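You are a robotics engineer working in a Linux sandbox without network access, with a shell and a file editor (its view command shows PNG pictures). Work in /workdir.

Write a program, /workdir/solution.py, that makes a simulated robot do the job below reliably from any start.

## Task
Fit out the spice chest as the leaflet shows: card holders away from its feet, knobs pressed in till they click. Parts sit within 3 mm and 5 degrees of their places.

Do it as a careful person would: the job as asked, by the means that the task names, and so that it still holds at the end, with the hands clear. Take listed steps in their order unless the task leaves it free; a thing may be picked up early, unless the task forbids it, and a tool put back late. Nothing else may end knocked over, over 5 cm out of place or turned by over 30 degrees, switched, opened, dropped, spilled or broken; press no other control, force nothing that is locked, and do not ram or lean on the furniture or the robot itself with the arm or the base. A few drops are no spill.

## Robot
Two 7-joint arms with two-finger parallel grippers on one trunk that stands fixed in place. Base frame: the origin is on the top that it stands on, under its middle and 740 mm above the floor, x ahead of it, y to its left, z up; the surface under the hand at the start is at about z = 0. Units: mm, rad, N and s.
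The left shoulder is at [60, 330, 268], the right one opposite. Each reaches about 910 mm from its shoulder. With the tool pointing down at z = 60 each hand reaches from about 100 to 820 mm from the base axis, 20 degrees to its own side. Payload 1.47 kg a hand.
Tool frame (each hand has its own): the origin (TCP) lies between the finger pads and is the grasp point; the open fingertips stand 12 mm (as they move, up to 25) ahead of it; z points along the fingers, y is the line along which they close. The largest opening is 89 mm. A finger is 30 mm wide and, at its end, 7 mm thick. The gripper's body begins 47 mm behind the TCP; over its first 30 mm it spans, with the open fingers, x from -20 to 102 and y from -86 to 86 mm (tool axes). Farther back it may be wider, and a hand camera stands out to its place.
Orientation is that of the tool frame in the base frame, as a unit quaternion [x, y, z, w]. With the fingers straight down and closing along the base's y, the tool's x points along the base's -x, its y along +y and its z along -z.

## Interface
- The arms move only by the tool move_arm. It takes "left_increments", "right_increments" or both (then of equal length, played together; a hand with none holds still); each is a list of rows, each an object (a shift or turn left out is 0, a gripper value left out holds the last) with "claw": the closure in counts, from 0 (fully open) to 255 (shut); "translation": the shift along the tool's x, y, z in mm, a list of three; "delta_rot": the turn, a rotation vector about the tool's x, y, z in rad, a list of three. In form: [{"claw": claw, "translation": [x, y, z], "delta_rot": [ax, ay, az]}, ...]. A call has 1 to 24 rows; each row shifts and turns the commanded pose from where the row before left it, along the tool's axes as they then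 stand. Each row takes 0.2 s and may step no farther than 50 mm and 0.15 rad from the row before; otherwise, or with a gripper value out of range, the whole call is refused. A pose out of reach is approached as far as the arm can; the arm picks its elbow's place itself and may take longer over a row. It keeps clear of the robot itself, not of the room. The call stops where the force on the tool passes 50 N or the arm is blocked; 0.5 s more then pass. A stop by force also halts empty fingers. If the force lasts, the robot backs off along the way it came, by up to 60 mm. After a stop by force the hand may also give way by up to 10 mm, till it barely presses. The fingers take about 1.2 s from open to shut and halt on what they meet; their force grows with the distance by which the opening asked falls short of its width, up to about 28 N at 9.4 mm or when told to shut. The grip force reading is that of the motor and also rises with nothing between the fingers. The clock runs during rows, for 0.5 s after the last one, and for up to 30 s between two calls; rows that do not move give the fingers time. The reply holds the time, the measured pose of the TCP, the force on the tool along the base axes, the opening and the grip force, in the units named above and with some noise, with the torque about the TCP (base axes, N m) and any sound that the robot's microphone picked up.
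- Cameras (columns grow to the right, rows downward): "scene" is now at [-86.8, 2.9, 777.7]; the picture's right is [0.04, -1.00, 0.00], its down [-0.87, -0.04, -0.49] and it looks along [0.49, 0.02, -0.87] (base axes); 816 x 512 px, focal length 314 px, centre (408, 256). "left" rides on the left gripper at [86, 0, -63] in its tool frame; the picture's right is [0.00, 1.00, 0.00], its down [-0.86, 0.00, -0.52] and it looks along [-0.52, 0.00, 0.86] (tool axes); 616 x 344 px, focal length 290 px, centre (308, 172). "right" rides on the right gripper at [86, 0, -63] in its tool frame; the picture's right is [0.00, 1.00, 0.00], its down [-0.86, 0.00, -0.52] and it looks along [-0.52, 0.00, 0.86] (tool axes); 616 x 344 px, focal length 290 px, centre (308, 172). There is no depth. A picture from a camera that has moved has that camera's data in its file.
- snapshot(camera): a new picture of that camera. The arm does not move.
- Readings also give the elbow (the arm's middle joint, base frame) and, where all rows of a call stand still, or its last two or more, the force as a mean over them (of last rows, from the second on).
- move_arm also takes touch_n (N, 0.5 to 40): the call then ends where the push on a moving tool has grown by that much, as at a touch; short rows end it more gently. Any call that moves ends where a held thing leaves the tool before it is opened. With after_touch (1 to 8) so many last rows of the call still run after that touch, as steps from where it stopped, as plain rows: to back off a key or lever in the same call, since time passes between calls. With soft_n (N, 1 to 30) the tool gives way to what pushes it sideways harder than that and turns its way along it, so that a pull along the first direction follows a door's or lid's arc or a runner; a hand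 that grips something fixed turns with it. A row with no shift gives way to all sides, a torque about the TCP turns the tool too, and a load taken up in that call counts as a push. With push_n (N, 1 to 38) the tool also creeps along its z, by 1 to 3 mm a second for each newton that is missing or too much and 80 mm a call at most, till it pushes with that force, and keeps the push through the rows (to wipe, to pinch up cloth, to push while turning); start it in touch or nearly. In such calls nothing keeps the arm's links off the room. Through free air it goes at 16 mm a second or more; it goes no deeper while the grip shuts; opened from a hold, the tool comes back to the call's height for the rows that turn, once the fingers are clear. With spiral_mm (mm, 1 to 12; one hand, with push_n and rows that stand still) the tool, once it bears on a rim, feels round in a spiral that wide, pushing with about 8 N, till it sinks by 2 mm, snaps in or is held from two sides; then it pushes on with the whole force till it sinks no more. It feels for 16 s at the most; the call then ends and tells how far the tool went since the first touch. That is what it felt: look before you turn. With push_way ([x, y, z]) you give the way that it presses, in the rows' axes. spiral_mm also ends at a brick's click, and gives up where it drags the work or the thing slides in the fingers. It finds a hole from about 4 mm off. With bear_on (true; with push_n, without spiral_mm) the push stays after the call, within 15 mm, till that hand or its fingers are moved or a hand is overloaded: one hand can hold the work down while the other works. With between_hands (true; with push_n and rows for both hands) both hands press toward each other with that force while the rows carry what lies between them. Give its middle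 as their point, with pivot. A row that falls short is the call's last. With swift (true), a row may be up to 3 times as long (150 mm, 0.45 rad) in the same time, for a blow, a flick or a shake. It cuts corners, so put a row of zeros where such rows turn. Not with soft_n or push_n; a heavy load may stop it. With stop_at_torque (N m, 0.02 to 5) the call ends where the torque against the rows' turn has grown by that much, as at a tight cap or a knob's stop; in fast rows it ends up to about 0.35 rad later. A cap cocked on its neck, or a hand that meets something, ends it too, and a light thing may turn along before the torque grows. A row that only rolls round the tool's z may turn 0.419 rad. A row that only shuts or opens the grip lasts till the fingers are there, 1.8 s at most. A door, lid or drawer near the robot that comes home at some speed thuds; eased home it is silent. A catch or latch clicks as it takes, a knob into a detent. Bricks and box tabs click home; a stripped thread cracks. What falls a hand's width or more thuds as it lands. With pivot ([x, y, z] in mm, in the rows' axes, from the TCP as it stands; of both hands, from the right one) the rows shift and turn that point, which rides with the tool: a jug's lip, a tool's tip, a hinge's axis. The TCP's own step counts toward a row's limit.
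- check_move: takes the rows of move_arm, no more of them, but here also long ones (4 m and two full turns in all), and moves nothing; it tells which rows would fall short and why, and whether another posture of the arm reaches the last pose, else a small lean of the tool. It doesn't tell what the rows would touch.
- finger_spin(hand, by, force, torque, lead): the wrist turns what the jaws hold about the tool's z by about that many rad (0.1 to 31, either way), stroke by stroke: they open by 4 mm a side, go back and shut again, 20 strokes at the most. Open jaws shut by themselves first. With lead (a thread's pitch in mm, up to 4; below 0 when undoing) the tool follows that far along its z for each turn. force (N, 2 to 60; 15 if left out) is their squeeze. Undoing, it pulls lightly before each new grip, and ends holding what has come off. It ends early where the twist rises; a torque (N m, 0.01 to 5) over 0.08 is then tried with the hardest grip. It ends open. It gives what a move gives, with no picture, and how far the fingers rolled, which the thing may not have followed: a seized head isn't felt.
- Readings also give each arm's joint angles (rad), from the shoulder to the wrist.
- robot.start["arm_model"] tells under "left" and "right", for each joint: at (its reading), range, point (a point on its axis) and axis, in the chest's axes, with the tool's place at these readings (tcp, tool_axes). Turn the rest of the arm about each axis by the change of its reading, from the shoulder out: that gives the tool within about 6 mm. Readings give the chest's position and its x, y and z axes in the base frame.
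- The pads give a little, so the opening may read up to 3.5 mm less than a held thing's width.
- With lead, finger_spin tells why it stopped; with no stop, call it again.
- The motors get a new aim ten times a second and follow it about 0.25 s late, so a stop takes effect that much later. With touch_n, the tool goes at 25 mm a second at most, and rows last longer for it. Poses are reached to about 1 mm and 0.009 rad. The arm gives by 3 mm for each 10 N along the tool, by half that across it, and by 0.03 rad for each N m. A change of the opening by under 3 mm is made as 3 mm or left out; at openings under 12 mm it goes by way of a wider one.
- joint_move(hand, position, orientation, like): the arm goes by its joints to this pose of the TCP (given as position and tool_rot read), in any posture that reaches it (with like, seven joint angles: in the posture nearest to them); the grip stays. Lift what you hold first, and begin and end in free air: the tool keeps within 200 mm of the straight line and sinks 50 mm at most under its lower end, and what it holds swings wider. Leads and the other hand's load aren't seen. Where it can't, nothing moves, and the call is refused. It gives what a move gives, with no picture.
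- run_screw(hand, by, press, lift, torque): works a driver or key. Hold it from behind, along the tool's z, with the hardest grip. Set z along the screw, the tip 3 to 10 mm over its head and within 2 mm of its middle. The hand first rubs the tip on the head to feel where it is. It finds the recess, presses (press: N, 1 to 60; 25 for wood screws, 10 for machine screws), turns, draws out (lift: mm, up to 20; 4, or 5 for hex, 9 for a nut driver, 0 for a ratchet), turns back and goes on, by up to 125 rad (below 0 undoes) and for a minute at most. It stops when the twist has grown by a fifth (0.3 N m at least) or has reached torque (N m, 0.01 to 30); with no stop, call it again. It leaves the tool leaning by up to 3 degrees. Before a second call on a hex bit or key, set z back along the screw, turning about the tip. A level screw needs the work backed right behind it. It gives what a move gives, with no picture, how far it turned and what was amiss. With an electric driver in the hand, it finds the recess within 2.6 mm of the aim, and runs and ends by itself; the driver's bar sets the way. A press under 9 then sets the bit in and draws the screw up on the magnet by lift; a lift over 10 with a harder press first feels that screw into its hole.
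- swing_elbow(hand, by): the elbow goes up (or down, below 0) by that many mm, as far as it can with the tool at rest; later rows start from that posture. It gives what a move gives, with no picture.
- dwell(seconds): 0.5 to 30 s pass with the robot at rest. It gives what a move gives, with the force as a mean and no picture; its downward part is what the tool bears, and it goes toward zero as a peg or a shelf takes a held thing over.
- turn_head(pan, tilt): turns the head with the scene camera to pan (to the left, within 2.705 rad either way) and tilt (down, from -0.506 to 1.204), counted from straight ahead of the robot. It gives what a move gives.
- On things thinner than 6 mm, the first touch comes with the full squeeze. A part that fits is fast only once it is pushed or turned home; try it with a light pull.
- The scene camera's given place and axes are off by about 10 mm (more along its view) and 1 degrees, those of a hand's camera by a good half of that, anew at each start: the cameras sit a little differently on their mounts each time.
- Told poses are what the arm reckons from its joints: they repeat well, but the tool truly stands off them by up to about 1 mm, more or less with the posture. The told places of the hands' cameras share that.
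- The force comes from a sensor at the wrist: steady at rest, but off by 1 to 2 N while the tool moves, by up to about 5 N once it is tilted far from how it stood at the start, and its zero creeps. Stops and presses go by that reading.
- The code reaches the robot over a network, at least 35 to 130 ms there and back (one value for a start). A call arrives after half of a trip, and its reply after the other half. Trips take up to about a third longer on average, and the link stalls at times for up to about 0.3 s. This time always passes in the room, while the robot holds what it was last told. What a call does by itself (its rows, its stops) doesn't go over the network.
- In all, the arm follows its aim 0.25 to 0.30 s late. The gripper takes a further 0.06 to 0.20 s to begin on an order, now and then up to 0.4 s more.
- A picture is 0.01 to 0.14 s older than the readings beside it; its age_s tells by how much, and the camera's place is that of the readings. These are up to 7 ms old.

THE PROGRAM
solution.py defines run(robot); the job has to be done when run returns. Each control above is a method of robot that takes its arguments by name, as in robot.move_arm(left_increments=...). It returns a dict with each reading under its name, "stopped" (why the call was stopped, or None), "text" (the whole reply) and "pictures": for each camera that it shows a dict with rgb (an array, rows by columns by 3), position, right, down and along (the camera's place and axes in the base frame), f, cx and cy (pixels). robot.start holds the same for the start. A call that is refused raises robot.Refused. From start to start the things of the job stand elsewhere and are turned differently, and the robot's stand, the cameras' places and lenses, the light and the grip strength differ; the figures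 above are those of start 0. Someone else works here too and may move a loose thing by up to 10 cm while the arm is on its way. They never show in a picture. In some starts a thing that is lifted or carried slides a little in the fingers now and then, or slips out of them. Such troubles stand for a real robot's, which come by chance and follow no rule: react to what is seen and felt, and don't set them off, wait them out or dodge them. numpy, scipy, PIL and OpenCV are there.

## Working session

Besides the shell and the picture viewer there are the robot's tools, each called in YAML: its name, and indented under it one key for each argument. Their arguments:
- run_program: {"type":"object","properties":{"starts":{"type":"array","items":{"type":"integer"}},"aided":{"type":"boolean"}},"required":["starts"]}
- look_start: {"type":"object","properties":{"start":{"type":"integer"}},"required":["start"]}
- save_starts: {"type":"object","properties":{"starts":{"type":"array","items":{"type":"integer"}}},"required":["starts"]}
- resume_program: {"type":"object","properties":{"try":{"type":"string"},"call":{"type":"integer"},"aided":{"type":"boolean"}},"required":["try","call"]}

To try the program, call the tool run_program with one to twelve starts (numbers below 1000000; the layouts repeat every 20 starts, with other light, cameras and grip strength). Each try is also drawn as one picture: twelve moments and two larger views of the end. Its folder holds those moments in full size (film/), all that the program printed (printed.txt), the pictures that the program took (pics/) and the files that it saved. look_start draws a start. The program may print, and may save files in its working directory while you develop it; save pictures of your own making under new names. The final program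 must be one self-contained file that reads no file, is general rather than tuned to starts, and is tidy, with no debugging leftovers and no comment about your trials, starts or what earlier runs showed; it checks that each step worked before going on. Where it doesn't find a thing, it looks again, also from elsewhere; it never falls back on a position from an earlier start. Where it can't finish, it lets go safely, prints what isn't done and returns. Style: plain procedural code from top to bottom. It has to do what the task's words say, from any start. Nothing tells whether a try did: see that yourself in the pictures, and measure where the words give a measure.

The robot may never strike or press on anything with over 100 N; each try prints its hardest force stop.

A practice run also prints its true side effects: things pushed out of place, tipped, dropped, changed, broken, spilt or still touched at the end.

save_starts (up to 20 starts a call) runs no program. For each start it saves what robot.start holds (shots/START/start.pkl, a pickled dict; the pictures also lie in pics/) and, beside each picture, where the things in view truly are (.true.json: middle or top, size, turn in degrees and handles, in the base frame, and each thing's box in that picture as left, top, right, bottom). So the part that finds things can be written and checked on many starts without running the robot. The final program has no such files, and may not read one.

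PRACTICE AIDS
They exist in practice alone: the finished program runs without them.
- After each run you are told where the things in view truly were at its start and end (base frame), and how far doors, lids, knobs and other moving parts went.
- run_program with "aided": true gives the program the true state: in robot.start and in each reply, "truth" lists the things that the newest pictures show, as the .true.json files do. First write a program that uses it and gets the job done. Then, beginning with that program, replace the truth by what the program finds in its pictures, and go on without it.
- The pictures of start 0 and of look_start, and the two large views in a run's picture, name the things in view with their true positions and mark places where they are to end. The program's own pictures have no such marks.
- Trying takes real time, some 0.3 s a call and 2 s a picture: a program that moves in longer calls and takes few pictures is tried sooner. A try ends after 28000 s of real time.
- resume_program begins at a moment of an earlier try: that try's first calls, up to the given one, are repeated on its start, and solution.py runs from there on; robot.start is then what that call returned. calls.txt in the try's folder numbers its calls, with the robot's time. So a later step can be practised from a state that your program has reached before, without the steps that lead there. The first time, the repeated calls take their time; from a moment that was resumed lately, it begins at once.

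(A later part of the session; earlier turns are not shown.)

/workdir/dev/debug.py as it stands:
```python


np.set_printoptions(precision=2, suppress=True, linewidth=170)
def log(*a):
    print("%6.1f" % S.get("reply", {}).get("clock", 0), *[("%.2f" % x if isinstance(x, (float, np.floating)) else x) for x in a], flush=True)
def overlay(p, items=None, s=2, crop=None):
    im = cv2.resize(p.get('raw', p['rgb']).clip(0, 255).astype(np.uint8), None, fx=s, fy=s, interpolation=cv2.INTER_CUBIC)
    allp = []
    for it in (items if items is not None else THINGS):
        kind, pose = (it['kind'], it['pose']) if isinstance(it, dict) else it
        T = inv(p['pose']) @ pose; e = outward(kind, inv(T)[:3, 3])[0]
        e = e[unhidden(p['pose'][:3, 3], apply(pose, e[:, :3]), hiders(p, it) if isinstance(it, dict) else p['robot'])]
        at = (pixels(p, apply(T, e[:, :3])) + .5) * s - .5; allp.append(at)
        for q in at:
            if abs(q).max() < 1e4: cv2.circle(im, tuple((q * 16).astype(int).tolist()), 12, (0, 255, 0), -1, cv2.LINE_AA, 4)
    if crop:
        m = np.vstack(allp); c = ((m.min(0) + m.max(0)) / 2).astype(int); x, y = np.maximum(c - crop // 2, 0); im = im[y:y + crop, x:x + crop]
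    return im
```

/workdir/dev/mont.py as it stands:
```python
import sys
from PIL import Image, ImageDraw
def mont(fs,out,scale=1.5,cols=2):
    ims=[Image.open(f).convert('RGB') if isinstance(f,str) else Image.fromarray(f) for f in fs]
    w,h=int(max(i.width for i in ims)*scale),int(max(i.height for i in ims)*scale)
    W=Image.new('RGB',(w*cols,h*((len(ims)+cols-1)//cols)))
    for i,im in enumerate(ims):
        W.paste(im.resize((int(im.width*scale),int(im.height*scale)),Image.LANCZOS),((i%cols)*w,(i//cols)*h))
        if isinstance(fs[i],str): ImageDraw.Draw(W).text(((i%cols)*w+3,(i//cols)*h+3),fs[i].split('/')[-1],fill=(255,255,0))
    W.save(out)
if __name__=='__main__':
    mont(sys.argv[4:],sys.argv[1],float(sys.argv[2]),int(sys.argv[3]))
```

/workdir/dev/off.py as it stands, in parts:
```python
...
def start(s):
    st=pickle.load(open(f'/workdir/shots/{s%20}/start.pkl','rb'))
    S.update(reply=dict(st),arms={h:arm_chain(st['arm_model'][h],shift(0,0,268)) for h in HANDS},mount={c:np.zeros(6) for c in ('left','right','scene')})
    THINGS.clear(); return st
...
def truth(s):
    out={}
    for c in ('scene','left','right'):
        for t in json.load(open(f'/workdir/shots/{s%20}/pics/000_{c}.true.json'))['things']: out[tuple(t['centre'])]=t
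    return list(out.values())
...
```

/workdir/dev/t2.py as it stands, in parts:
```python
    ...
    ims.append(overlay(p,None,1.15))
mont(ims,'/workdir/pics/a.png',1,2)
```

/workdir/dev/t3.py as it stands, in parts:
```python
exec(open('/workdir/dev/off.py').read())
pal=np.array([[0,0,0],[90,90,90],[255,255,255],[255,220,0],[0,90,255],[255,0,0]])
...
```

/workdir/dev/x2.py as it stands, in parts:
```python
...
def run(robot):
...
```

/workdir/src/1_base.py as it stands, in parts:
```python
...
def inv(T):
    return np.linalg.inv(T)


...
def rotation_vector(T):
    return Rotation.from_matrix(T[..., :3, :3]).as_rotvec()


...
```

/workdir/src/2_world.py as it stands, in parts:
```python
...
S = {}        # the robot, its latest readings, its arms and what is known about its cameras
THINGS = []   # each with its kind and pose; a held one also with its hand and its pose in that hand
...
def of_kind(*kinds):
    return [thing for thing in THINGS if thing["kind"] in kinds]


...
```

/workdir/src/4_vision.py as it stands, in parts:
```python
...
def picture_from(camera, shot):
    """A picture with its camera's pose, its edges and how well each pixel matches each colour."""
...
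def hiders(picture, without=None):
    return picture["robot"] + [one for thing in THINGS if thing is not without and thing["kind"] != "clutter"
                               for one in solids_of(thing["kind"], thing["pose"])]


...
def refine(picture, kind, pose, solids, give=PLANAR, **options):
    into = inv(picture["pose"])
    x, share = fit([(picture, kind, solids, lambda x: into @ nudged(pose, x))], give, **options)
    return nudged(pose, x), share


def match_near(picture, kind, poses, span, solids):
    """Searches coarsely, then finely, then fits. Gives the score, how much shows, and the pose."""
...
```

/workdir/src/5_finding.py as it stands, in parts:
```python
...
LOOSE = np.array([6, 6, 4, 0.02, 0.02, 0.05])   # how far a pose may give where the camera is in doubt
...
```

run_program:
  starts: [0,2,6]

```text
start 0: the program crashed; ended at 96 s after 55 calls; force stops 0; side effects: none; picture: runs/015_start0/film.png
truly, at the start (base frame, mm): long divider middle [714.0, 297.0, 43.0], turned -135.0 degrees; short divider middle [622.0, 389.0, 43.0], turned -135.0 degrees; short divider middle [668.0, 343.0, 43.0], turned -135.0 degrees; deep drawer middle [295.0, 290.0, 37.0], turned -136.0 degrees; deep drawer middle [195.0, 184.0, 37.0], turned -120.0 degrees; deep drawer middle [129.0, 52.0, 37.0], turned -106.0 degrees; shallow drawer middle [310.0, -199.0, 37.0], turned -149.0 degrees; shallow drawer middle [294.0, 68.0, 37.0], turned 0.0 degrees; shallow drawer middle [433.0, -13.0, 37.0], turned 65.0 degrees; turned knob middle [541.0, 90.0, 8.0], turned 148.0 degrees; turned knob middle [356.0, -253.0, 8.0], turned -22.0 degrees; turned knob middle [180.0, -125.0, 8.0], turned 42.0 degrees; turned knob middle [465.0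, 59.0, 8.0], turned 165.0 degrees; turned knob middle [423.0, -172.0, 8.0], turned -123.0 degrees; turned knob middle [380.0, 33.0, 8.0], turned 55.0 degrees; spice chest middle [451.0, 185.0, 42.0], turned -135.0 degrees
truly, at the end (base frame, mm): long divider middle [714.0, 297.0, 43.0], turned -135.0 degrees; short divider middle [622.0, 389.0, 43.0], turned -135.0 degrees; short divider middle [668.0, 343.0, 43.0], turned -135.0 degrees; deep drawer middle [295.0, 290.0, 37.0], turned -136.0 degrees; deep drawer middle [195.0, 184.0, 37.0], turned -120.0 degrees; deep drawer middle [129.0, 52.0, 37.0], turned -106.0 degrees; shallow drawer middle [310.0, -199.0, 37.0], turned -149.0 degrees; shallow drawer middle [294.0, 68.0, 37.0], turned 0.0 degrees; shallow drawer middle [433.0, -13.0, 37.0], turned 65.0 degrees; turned knob middle [541.0, 90.0, 8.0], turned 148.0 degrees; turned knob middle [356.0, -253.0, 8.0], turned -22.0 degrees; turned knob middle [180.0, -125.0, 8.0], turned 42.0 degrees; turned knob middle [465.0, 59.0, 8.0], turned 165.0 degrees; turned knob middle [423.0, -172.0, 8.0], turned -123.0 degrees; turned knob middle [380.0, 33.0, 8.0], turned 55.0 degrees
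74.  ]), 66)
  49.3    part? shallow drawer 0.76 1.00 [299.38  60.    70.  ] (array([297.11,  66.71,  74.  ]), 1)
  49.3    part? shallow drawer 0.83 1.00 [ 316.25 -198.75   70.  ] (array([ 316.73, -203.7 ,   74.  ]), -148)
  49.3    part? deep drawer 0.47 0.96 [541.25 -18.75  70.  ] (array([537.77, -36.98,  74.  ]), 148)
  49.3    part? deep drawer 0.40 0.65 [625.62  37.5   70.  ] (array([625.97,  27.47,  74.  ]), 161)
  64.1    posture off [ 0.05 -0.   -0.07  0.    0.03 -0.   -0.02] [-0.07  0.41  0.    1.6   0.    1.13  2.55]
  71.5    posture off [-0.07 -0.    0.07 -0.    0.    0.    0.  ] [ 0.61 -0.03  0.    1.34  0.    1.66 -0.7 ]
  76.2    posture off [ 0.06  0.   -0.06 -0.    0.    0.    0.  ] [ 0.59 -0.03  0.02  1.34 -0.01  1.66 -0.7 ]
  96.3    part? knob 0.61 0.76 [450. 165.  10.] (array([472.18, 172.71,   6.81]), -111)
  96.3    part? knob 0.62 0.73 [465. 215.  10.] (array([460.39, 208.29,   6.81]), 24)
  96.3    part? knob 0.64 0.78 [502.5 222.5  10. ] (array([508.7 , 211.67,   6.81]), 152)
  96.3    part? knob 0.66 0.68 [517.5 212.5  10. ] (array([530.25, 227.84,   6.81]), -101)
  96.3    part? knob 0.56 0.53 [487.5 210.   10. ] (array([498.04, 196.09,   6.81]), 77)
  96.3    part? knob 0.76 1.00 [ 32.5 247.5  10. ] (array([ 44.28, 255.75,   6.81]), -179)
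  96.3    part? knob 0.64 1.00 [1082.5  280.    10. ] (array([1081.19,  288.33,    6.81]), -17)
  96.3    part? knob 0.62 0.83 [1060.   297.5   10. ] (array([1077.46,  294.25,    6.81]), 151)
  96.3    part? knob 0.56 0.78 [627.5 342.5  10. ] (array([657.37, 352.51,   6.81]), -155)
  96.3    part? knob 0.55 0.77 [702.5 312.5  10. ] (array([719.35, 312.14,   6.81]), -151)
  96.3    part? knob 0.67 1.00 [ 677.5 -207.5   10. ] (array([ 674.61, -205.26,    6.81]), 35)
  96.3    part? knob 0.56 0.50 [655. 365.  10.] (array([638.13, 361.11,   6.81]), 64)
  96.3    part? knob 0.62 1.00 [1022.5  332.5   10. ] (array([1021.61,  348.23,    6.81]), -88)
Traceback (most recent call last):
  File "solution.py", line 1054, in run
    for t in of_kind('knob')[:3]: view_of(middle_of(t),150,without=t)
                                  ~~~~~~~^^^^^^^^^^^^^^^^^^^^^^^^^^^^
  File "solution.py", line 859, in view_of
    raise Trouble("no view of that place")
<run_path>.Trouble: no view of that place

start 2: the program crashed; ended at 123 s after 74 calls; force stops 0; side effects: none; picture: runs/015_start2/film.png
truly, at the start (base frame, mm): long divider middle [135.0, 145.0, 43.0], turned 0.0 degrees; short divider middle [135.0, 15.0, 43.0], turned 0.0 degrees; short divider middle [135.0, 80.0, 43.0], turned 0.0 degrees; deep drawer middle [526.0, -139.0, 37.0], turned -158.0 degrees; deep drawer middle [599.0, -30.0, 37.0], turned 88.0 degrees; deep drawer middle [847.0, 216.0, 37.0], turned -87.0 degrees; shallow drawer middle [683.0, 316.0, 37.0], turned 11.0 degrees; shallow drawer middle [785.0, -86.0, 37.0], turned -4.0 degrees; shallow drawer middle [760.0, 16.0, 37.0], turned 133.0 degrees; turned knob middle [390.0, 167.0, 8.0], turned -86.0 degrees; turned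 knob middle [561.0, 186.0, 8.0], turned 169.0 degrees; turned knob middle [762.0, 163.0, 8.0], turned 18.0 degrees; turned knob middle [291.0, 198.0, 8.0], turned 153.0 degrees; turned knob middle [677.0, 126.0, 8.0], turned 66.0 degrees; turned knob middle [842.0, 124.0, 8.0], turned 84.0 degrees; leaflet middle [394.0, 341.0, 133.0], turned 2.0 degrees
truly, at the end (base frame, mm): long divider middle [135.0, 145.0, 43.0], turned 0.0 degrees; short divider middle [135.0, 15.0, 43.0], turned 0.0 degrees; short divider middle [135.0, 80.0, 43.0], turned 0.0 degrees; deep drawer middle [526.0, -139.0, 37.0], turned -158.0 degrees; deep drawer middle [599.0, -30.0, 37.0], turned 88.0 degrees; deep drawer middle [847.0, 216.0, 37.0], turned -87.0 degrees; shallow drawer middle [683.0, 316.0, 37.0], turned 11.0 degrees; shallow drawer middle [785.0, -86.0, 37.0], turned -4.0 degrees; shallow drawer middle [760.0, 16.0, 37.0], turned 133.0 degrees; turned knob middle [390.0, 167.0, 8.0], turned -86.0 degrees; turned knob middle [561.0, 186.0, 8.0], turned 169.0 degrees; turned knob middle [762.0, 163.0, 8.0], turned 18.0 degrees; turned knob middle [291.0, 198.0, 8.0], turned 153.0 degrees; turned knob middle [677.0, 126.0, 8.0], turned 66.0 degrees; turned knob middle [842.0, 124.0, 8.0], turned 84.0 degrees
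 1.00 [636.88 391.88  70.  ] (array([635.25, 392.37,  74.  ]), -53)
  73.0    part? deep drawer 0.40 1.00 [518.75 262.5   70.  ] (array([531.69, 262.93,  74.  ]), -146)
  73.0    part? shallow drawer 0.30 0.89 [378.12  43.12  70.  ] (array([392.9 ,  43.03,  74.  ]), -88)
  73.0    part? deep drawer 0.33 1.00 [282.5  369.38  70.  ] (array([297.05, 387.08,  74.  ]), -122)
  73.0    part? deep drawer 0.40 1.00 [243.12 273.75  70.  ] (array([253.82, 266.12,  74.  ]), -57)
 114.3    posture off [-0.06 -0.    0.06 -0.   -0.   -0.    0.  ] [ 0.16 -0.04  0.    1.42  0.05  1.42 -0.14]
 118.7    posture off [ 0.07  0.   -0.07 -0.    0.    0.    0.  ] [ 0.16 -0.03 -0.    1.41  0.05  1.43 -0.14]
 122.4    part? knob 0.76 1.00 [322.5 412.5  10. ] (array([348.29, 406.12,   6.81]), -170)
 122.4    part? knob 0.62 0.89 [377.5  52.5  10. ] (array([376.23,  45.36,   6.81]), 72)
 122.4    part? knob 0.65 0.88 [422.5  67.5  10. ] (array([439.36,  65.22,   6.81]), 173)
 122.4    part? knob 0.67 0.89 [407.5  37.5  10. ] (array([428.44,  23.26,   6.81]), 166)
 122.4    part? knob 0.78 0.97 [355. 420.  10.] (array([366.4 , 432.47,   6.81]), -129)
 122.4    part? knob 0.68 0.80 [450.  45.  10.] (array([462.23,  32.29,   6.81]), 135)
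 122.4    part? knob 0.68 0.87 [160.  45.  10.] (array([178.39,  31.98,   6.81]), 162)
 122.4    part? knob 0.76 1.00 [330. 385.  10.] (array([341.9 , 381.67,   6.81]), -152)
 122.4    part? knob 0.73 1.00 [282.5 395.   10. ] (array([274.39, 401.98,   6.81]), -98)
 122.4    part? knob 0.66 0.84 [372.5  80.   10. ] (array([368.52,  60.79,   6.81]), 91)
 122.4    part? knob 0.67 0.82 [137.5  57.5  10. ] (array([123.67,  69.59,   6.81]), -27)
 122.4    part? knob 0.69 0.77 [470.   67.5  10. ] (array([473.47,  85.7 ,   6.81]), -114)
 122.4    part? knob 0.66 1.00 [567.5 580.   10. ] (array([584.41, 575.69,   6.81]), 171)
 122.4    part? knob 0.65 1.00 [620. 585.  10.] (array([641.94, 578.82,   6.81]), 175)
Traceback (most recent call last):
  File "solution.py", line 1054, in run
    for t in of_kind('knob')[:3]: view_of(middle_of(t),150,without=t)
                                  ~~~~~~~^^^^^^^^^^^^^^^^^^^^^^^^^^^^
  File "solution.py", line 859, in view_of
    raise Trouble("no view of that place")
<run_path>.Trouble: no view of that place

start 6: the program crashed; ended at 102 s after 60 calls; force stops 0; side effects: none; picture: runs/015_start6/film.png
truly, at the start (base frame, mm): long divider middle [345.0, 565.0, 43.0], turned -90.0 degrees; short divider middle [280.0, 565.0, 43.0], turned -90.0 degrees; deep drawer middle [289.0, 107.0, 37.0], turned -88.0 degrees; deep drawer middle [92.0, 107.0, 37.0], turned -68.0 degrees; deep drawer middle [144.0, -179.0, 37.0], turned -131.0 degrees; shallow drawer middle [388.0, 357.0, 37.0], turned 94.0 degrees; shallow drawer middle [218.0, 25.0, 37.0], turned -73.0 degrees; shallow drawer middle [420.0, -162.0, 37.0], turned -132.0 degrees; turned knob middle [416.0, -17.0, 25.0], turned -74.0 degrees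; turned knob middle [113.0, 200.0, 8.0], turned 115.0 degrees; turned knob middle [386.0, 106.0, 8.0], turned 148.0 degrees; turned knob middle [436.0, -81.0, 8.0], turned -67.0 degrees; turned knob middle [505.0, 52.0, 8.0], turned -22.0 degrees; turned knob middle [355.0, 168.0, 8.0], turned 64.0 degrees; leaflet middle [537.0, 357.0, 133.0], turned -91.0 degrees; spice chest middle [238.0, 300.0, 42.0], turned -90.0 degrees
truly, at the end (base frame, mm): long divider middle [345.0, 565.0, 43.0], turned -90.0 degrees; short divider middle [215.0, 565.0, 43.0], turned -90.0 degrees; short divider middle [280.0, 565.0, 43.0], turned -90.0 degrees; deep drawer middle [289.0, 107.0, 37.0], turned -88.0 degrees; deep drawer middle [92.0, 107.0, 37.0], turned -68.0 degrees; deep drawer middle [144.0, -179.0, 37.0], turned -131.0 degrees; shallow drawer middle [388.0, 357.0, 37.0], turned 94.0 degrees; shallow drawer middle [218.0, 25.0, 37.0], turned -73.0 degrees; shallow drawer middle [420.0, -162.0, 37.0], turned -132.0 degrees; turned knob middle [416.0, -17.0, 25.0], turned -74.0 degrees; turned knob middle [113.0, 200.0, 8.0], turned 115.0 degrees; turned knob middle [386.0, 106.0, 8.0], turned 148.0 degrees; turned knob middle [436.0, -81.0, 8.0], turned -67.0 degrees; turned knob middle [505.0, 52.0, 8.0], turned -22.0 degrees; turned knob middle [355.0, 168.0, 8.0], turned 64.0 degrees
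right [ 6.6   2.71 -1.93 -0.36  0.55 -0.08] chest [-0.03 -0.72 -0.    0.    0.    0.35] rms 0.32
  56.4 camera scene [-4.93  2.91 -1.3  -0.32 -0.6  -0.04] chest [ 0.   -0.   -0.    0.    0.    0.01] rms 0.07
  56.4 fixture leaflet 0.48 1.00 (array([494.68, 386.29,  -0.  ]), np.float64(-93.7))
  56.4 fixture back board 0.00 0.00 None
  56.4 fixture rack 0.74 0.80 (array([277.98, 561.73,  -0.  ]), np.float64(-89.6))
  56.4 fixture block 0.91 1.00 (array([397.15,  22.33,   0.  ]), np.float64(-89.7))
  56.4 fixture leaflet 0.56 1.00 (array([494.66, 374.7 ,   0.  ]), np.float64(-90.0))
  56.4 fixture back board 0.70 0.70 (array([694.16, 302.17,  -0.  ]), np.float64(-88.7))
  56.4    part? deep drawer 0.86 1.00 [91.25 99.38 70.  ] (array([ 90.9, 104.6,  74. ]), -68)
  56.4    part? deep drawer 0.84 1.00 [282.5  110.62  70.  ] (array([289.97, 105.54,  74.  ]), -89)
  56.4    part? deep drawer 0.86 1.00 [ 141.88 -181.88   70.  ] (array([ 146.  , -183.91,   74.  ]), -130)
  56.4    part? shallow drawer 0.78 1.00 [215.    20.62  70.  ] (array([218.83,  22.58,  74.  ]), -73)
  56.4    part? shallow drawer 0.81 1.00 [ 423.12 -159.38   70.  ] (array([ 424.79, -166.28,   74.  ]), -132)
  56.4    part? shallow drawer 0.82 1.00 [395.   358.12  70.  ] (array([386.88, 356.13,  74.  ]), 93)
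  56.4    part? deep drawer 0.39 1.00 [451.25 195.    70.  ] (array([463.28, 192.87,  74.  ]), -171)
  56.4    part? deep drawer 0.36 1.00 [468.12 301.88  70.  ] (array([468.89, 291.18,  74.  ]), 82)
 102.0    part? knob 0.62 0.82 [262.5 262.5  10. ] (array([267.56, 272.83,   6.81]), -87)
 102.0    part? knob 0.64 0.83 [257.5 265.   10. ] (array([252.02, 285.9 ,   6.81]), -104)
 102.0    part? knob 0.55 0.62 [260. 265.  10.] (array([268.86, 241.96,   6.81]), 104)
 102.0    part? knob 0.52 0.44 [260. 270.  10.] (array([265.04, 282.22,   6.81]), -116)
 102.0    part? knob 0.54 0.42 [260.  267.5  10. ] (array([265.53, 276.17,   6.81]), -126)
Traceback (most recent call last):
  File "solution.py", line 1054, in run
    for t in of_kind('knob')[:3]: view_of(middle_of(t),150,without=t)
                                  ~~~~~~~^^^^^^^^^^^^^^^^^^^^^^^^^^^^
  File "solution.py", line 859, in view_of
    raise Trouble("no view of that place")
<run_path>.Trouble: no view of that place
```

```bash
cd /workdir && grep -hE "camera|chest view|fixture|failed|refused" runs/015_start{0,2,6}/printed.txt | cut -c1-170
cat >> dev/off.py <<'E'
def snaps(run):
    """pictures of a run with the state at each"""
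    s=int(run.split('start')[-1]); start(s); L=pickle.load(open(f'/workdir/runs/{run}/snaps.pkl','rb'))
    fs=sorted(f for f in glob.glob(f'/workdir/runs/{run}/pics/*.png') if not f.split('/')[-1].startswith('000_'))
    assert len(fs)>=len(L),(len(fs),len(L))
    for f,sn in zip(fs,L): sn['file']=f
    return L
def load(sn,things=True,mount=None):
    S['reply']=sn['reply']; S['mount']=dict(mount or sn['mount']); S['eye']=sn['eye']
    if things: THINGS[:]=[dict(t) for t in sn['things']]
    j=json.load(open(sn['file'][:-4]+'.json')); j['rgb']=np.array(Image.open(sn['file']).convert('RGB'))
    p=picture_from(sn['cam'],j); p['raw']=j['rgb']; return p
E
cat > dev/t4.py <<'E'
exec(open('/workdir/dev/off.py').read())
ims=[]
for r in ('015_start0','015_start2','015_start6'):
    L=snaps(r); print([(i,s['cam']) for i,s in enumerate(L)]); p=load(L[-1]); ims.append(overlay(p,None,1.3)[40:560,200:860]); ims.append(cv2.resize((p['colours'][...,4]*255).astype(np.uint8),None,fx=1.3,fy=1.3)[40:560,200:860,None].repeat(3,2))
mont(ims[::2]+ims[1::2],'/workdir/pics/a.png',.9,3)
E
python3 dev/t4.py
```

```text
   8.8 fixture chest 0.79 1.00 (array([455.3 , 190.81,  -0.  ]), np.float64(44.6))
   8.8 fixture leaflet 0.69 1.00 (array([658.26, 114.4 ,  -0.  ]), np.float64(-138.1))
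   8.8 fixture back board 0.74 0.78 (array([ 741.09, -147.92,    0.  ]), np.float64(-135.2))
   8.8 fixture rack 0.76 0.90 (array([658.96, 357.15,   0.  ]), np.float64(45.5))
   8.8 fixture block 0.86 1.00 (array([ 359.59, -110.11,    0.  ]), np.float64(45.0))
  12.9    chest view left [np.float64(0.641), np.float64(0.776)]
  16.4    chest view left [np.float64(0.677), np.float64(0.793)]
  23.0    chest view left [np.float64(0.665), np.float64(0.835)]
  25.2    chest view left [np.float64(0.739), np.float64(0.802)]
  25.2 camera left [-1.15 -6.84  0.17  0.13 -0.26  1.84] chest [ -0.7  -10.22  -0.     0.     0.    -0.06] rms 0.53
  33.3    chest view right [np.float64(0.856)]
  37.2    chest view right [np.float64(0.816)]
  41.0    chest view right [np.float64(0.689)]
  43.2    chest view right [np.float64(0.784)]
  43.2 camera right [-0.12 -4.8   3.52 -1.81  0.76 -1.6 ] chest [ 2.68  1.44 -0.   -0.    0.    1.48] rms 1.42
  49.3 camera scene [ 6.8  -5.25  4.89  0.79  0.61 -1.05] chest [-0.    0.   -0.   -0.   -0.   -0.02] rms 0.15
  49.3 fixture leaflet 0.59 1.00 (array([688.89, 117.97,   0.  ]), np.float64(-137.1))
  49.3 fixture back board 0.73 0.79 (array([ 757.09, -167.57,   -0.  ]), np.float64(-134.6))
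  49.3 fixture rack 0.81 0.99 (array([673.19, 347.71,  -0.  ]), np.float64(-134.5))
  49.3 fixture block 0.86 1.00 (array([ 375.35, -123.14,    0.  ]), np.float64(-134.6))
   8.8 fixture chest 0.73 1.00 (array([380.04,  25.33,  -0.  ]), np.float64(1.8))
   8.8 fixture leaflet 0.54 1.00 (array([ 723.74, -127.09,   -0.  ]), np.float64(179.9))
   8.8 fixture back board 0.27 0.60 (array([ 359.55, -403.59,   -0.  ]), np.float64(180.0))
   8.8 fixture rack 0.75 0.89 (array([137.24,  69.56,  -0.  ]), np.float64(0.2))
   8.8 fixture block 0.88 1.00 (array([658.2 , 177.34,  -0.  ]), np.float64(-0.4))
  12.3 fixture back board 0.37 0.08 (array([ 418.33, -425.49,    0.  ]), np.float64(175.8))
  14.6 fixture back board 0.23 0.74 (array([ 410.77, -402.61,    0.  ]), np.float64(-180.0))
  16.4 fixture back board 0.28 0.56 (array([ 356.11, -405.79,    0.  ]), np.float64(179.6))
  20.4    chest view left [np.float64(0.911), np.float64(0.786)]
  28.0    view failed: the left arm does not take the posture
  29.5    chest view left [np.float64(0.837), np.float64(0.736)]
  36.2    chest view left [np.float64(0.785), np.float64(0.543)]
  43.2    view failed: the left arm does not take the posture
  44.6    chest view left [np.float64(0.791), np.float64(0.72)]
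  44.6 camera left [-7.63 -0.83 -4.21  1.62 -0.63 -0.45] chest [20.91 11.49  0.    0.    0.   -1.56] rms 1.13
  53.1    chest view right [np.float64(0.893)]
  57.3    chest view right [np.float64(0.772)]
  60.0    chest view right [np.float64(0.859)]
  67.2    chest view right [np.float64(0.836)]
  67.2 camera right [ 2.49 -4.42  1.78 -1.03  0.87 -0.94] chest [-0.97  0.52  0.   -0.   -0.    0.12] rms 0.49
  73.0 camera scene [-2.92 -2.44  3.61  0.39 -0.84 -0.4 ] chest [-0. -0.  0.  0. -0. -0.] rms 0.05
  73.0 fixture leaflet 0.55 1.00 (array([ 682.87, -115.44,   -0.  ]), np.float64(-179.8))
  73.0 fixture back board 0.27 0.57 (array([ 366.91, -392.55,   -0.  ]), np.float64(-179.6))
  73.0 fixture rack 0.75 0.93 (array([143.63,  76.77,  -0.  ]), np.float64(1.9))
  73.0 fixture block 0.84 1.00 (array([664.93, 190.04,  -0.  ]), np.float64(-0.3))
  73.0 fixture back board 0.28 0.58 (array([ 366.86, -393.5 ,   -0.  ]), np.float64(-179.8))
  73.0 fixture back board 0.37 0.08 (array([ 442.04, -411.69,   -0.  ]), np.float64(-179.8))
  73.0 fixture back board 0.22 0.74 (array([ 393.36, -397.99,   -0.  ]), np.float64(-179.8))
  73.0 fixture back board 0.27 0.58 (array([ 434.61, -396.93,   -0.  ]), np.float64(-179.7))
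   8.5 fixture chest 0.72 0.84 (array([259.26, 290.33,  -0.  ]), np.float64(90.3))
   8.5 fixture leaflet 0.45 1.00 (array([515.39, 376.49,  -0.  ]), np.float64(-98.6))
   8.5 fixture back board 0.00 0.00 None
   8.5 fixture rack 0.73 0.79 (array([284.57, 551.43,  -0.  ]), np.float64(89.9))
   8.5 fixture block 0.90 1.00 (array([403.93,  11.99,   0.  ]), np.float64(90.3))
  11.9 fixture leaflet 0.58 1.00 (array([473.2 , 375.55,   0.  ]), np.float64(-89.9))
  11.9 fixture back board 0.64 0.57 (array([724.79, 298.62,   0.  ]), np.float64(-88.1))
  14.8    chest view left [np.float64(0.572), np.float64(0.717)]
  17.9    chest view left [np.float64(0.722), np.float64(0.817)]
  24.0    chest view left [np.float64(0.684), np.float64(0.876)]
  26.6    chest view left [np.float64(0.733), np.float64(0.857)]
  26.6 camera left [ 3.3  -1.1   1.82  1.04 -0.49 -0.52] chest [-16.61   9.92  -0.    -0.     0.    -0.46] rms 0.28
  35.9    chest view right [np.float64(0.765)]
  40.2    chest view right [np.float64(0.813)]
  45.1    chest view right [np.float64(0.835)]
  50.4    chest view right [np.float64(0.718)]
  50.4 camera right [ 6.6   2.71 -1.93 -0.36  0.55 -0.08] chest [-0.03 -0.72 -0.    0.    0.    0.35] rms 0.32
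  56.4 camera scene [-4.93  2.91 -1.3  -0.32 -0.6  -0.04] chest [ 0.   -0.   -0.    0.    0.    0.01] rms 0.07
  56.4 fixture leaflet 0.48 1.00 (array([494.68, 386.29,  -0.  ]), np.float64(-93.7))
  56.4 fixture back board 0.00 0.00 None
  56.4 fixture rack 0.74 0.80 (array([277.98, 561.73,  -0.  ]), np.float64(-89.6))
  56.4 fixture block 0.91 1.00 (array([397.15,  22.33,   0.  ]), np.float64(-89.7))
  56.4 fixture leaflet 0.56 1.00 (array([494.66, 374.7 ,   0.  ]), np.float64(-90.0))
  56.4 fixture back board 0.70 0.70 (array([694.16, 302.17,  -0.  ]), np.float64(-88.7))
[(0, 'scene'), (1, 'left'), (2, 'left'), (3, 'left'), (4, 'left'), (5, 'right'), (6, 'right'), (7, 'right'), (8, 'right'), (9, 'scene'), (10, 'left'), (11, 'left'), (12, 'right'), (13, 'left'), (14, 'left'), (15, 'left'), (16, 'left'), (17, 'left'), (18, 'scene')]
[(0, 'scene'), (1, 'scene'), (2, 'scene'), (3, 'scene'), (4, 'left'), (5, 'left'), (6, 'left'), (7, 'left'), (8, 'right'), (9, 'right'), (10, 'right'), (11, 'right'), (12, 'scene'), (13, 'left'), (14, 'right'), (15, 'right'), (16, 'left'), (17, 'left'), (18, 'left'), (19, 'left'), (20, 'right'), (21, 'scene')]
[(0, 'scene'), (1, 'scene'), (2, 'left'), (3, 'left'), (4, 'left'), (5, 'left'), (6, 'right'), (7, 'right'), (8, 'right'), (9, 'right'), (10, 'scene'), (11, 'left'), (12, 'left'), (13, 'right'), (14, 'right'), (15, 'right'), (16, 'right'), (17, 'right'), (18, 'left'), (19, 'scene')]
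```

View /workdir/pics/a.png

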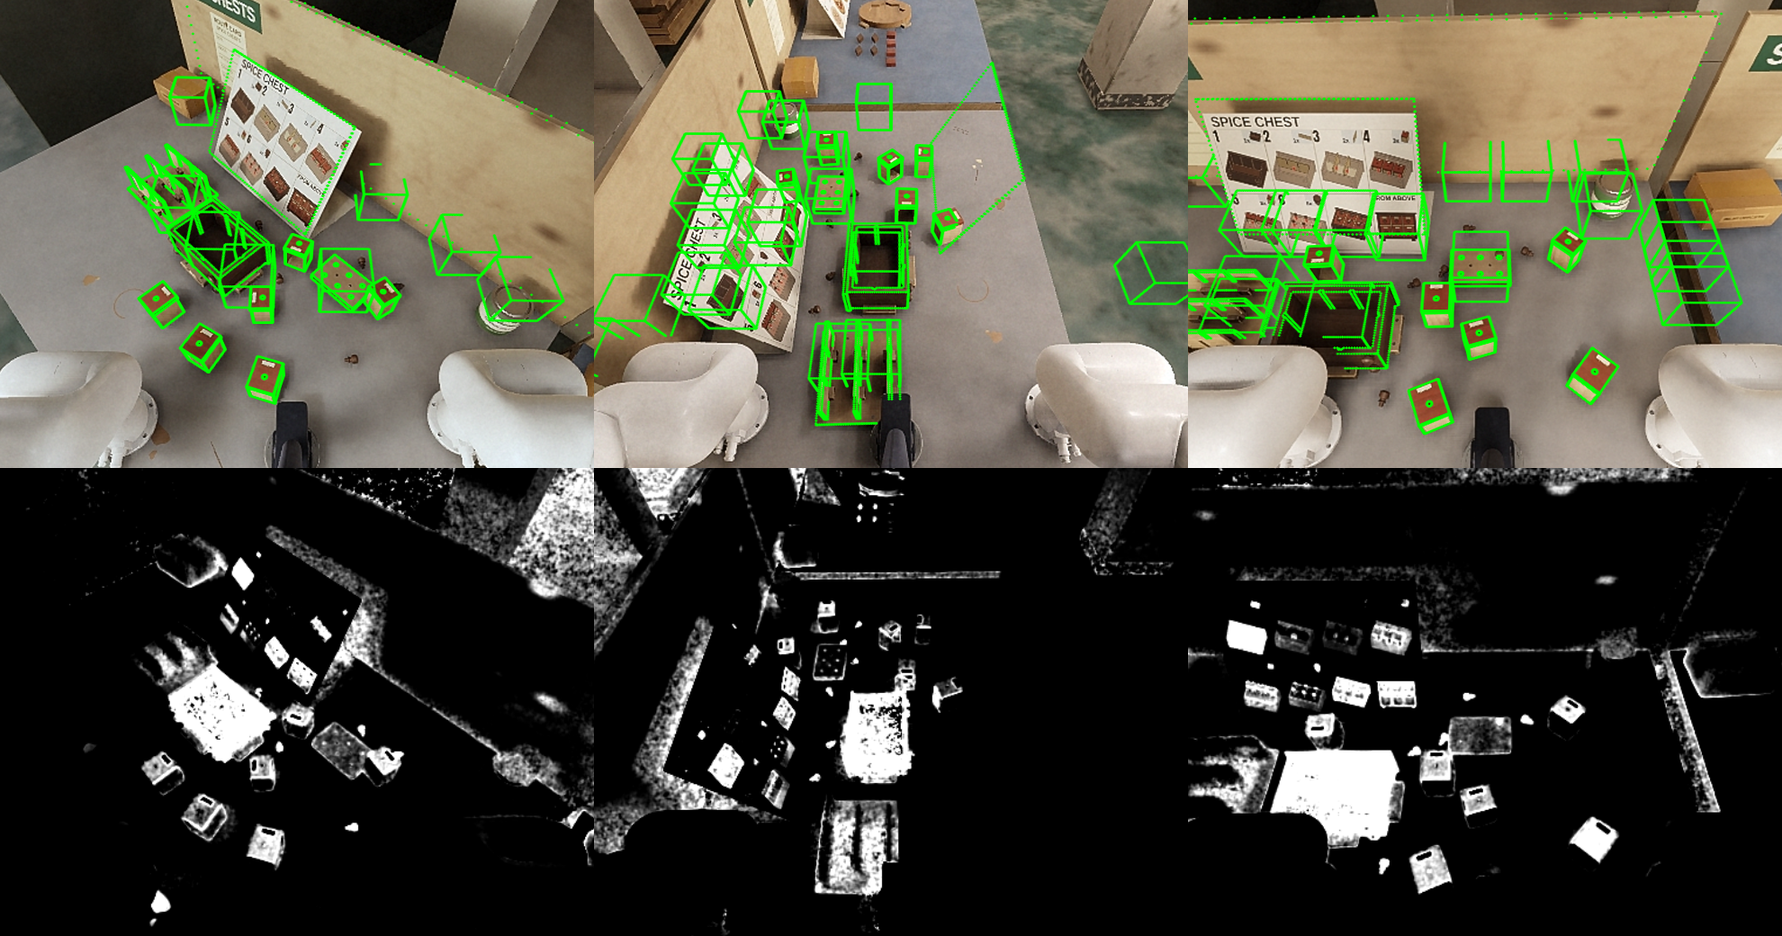

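```bash
cd /workdir && cat > dev/t4.py <<'E'
exec(open('/workdir/dev/off.py').read())
ims=[]
print([t for t in truth(2) if 'leaf' in t['name']])
for r,idx in (('015_start0',(5,6,7,8)),('015_start2',(4,5,6,7))):
    L=snaps(r)
    for i in idx:
        p=load(L[i]); ch=of_kind('chest')[0]; so=hiders(p,ch)
        sc,sh,T=match_near(p,'chest',[ch['pose']],24,so); T2,share=refine(p,'chest',T,so,2*LOOSE,widths=(6,4,2.5,1.5,1.5))
        print(r,i,round(sc,2),round(sh,2),round(share,2),(T2-ch['pose'])[:3,3],np.degrees(rotation_vector(T2@inv(ch['pose']))))
        ims.append(overlay(p,[('chest',T2)],1))
mont(ims,'/workdir/pics/a.png',.95,3)
E
python3 dev/t4.py
```

```text
[{'name': 'leaflet', 'centre': [394.0, 341.0, 133.0], 'size': [420.0, 193.0, 265.0], 'yaw': 2.0, 'tilt': 0, 'foot_top_z': [0.0, 265.0], 'box': [497, 0, 616, 287]}]
015_start0 5 0.81 1.0 0.81 [-3.14  1.73  4.24] [0.01 0.3  0.62]
015_start0 6 0.71 0.98 0.89 [4.09 2.5  4.26] [0.33 0.5  0.67]
015_start0 7 0.71 0.98 0.55 [ 4.66 -0.82  1.98] [-1.76  1.19  0.76]
015_start0 8 0.73 1.0 0.51 [4.32 4.64 1.56] [ 1.65 -2.34  0.49]
015_start2 4 0.87 1.0 0.87 [13.38  0.63 -2.19] [-0.48  0.61 -1.54]
015_start2 5 0.82 1.0 0.79 [21.83 22.32 -1.84] [-0.17 -0.21 -1.5 ]
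015_start2 6 0.58 0.99 0.87 [30.72  4.2  -1.42] [-0.89 -0.61 -1.57]
015_start2 7 0.7 1.0 0.7 [12.02 21.1  -2.05] [ 2.39  0.54 -1.54]
```

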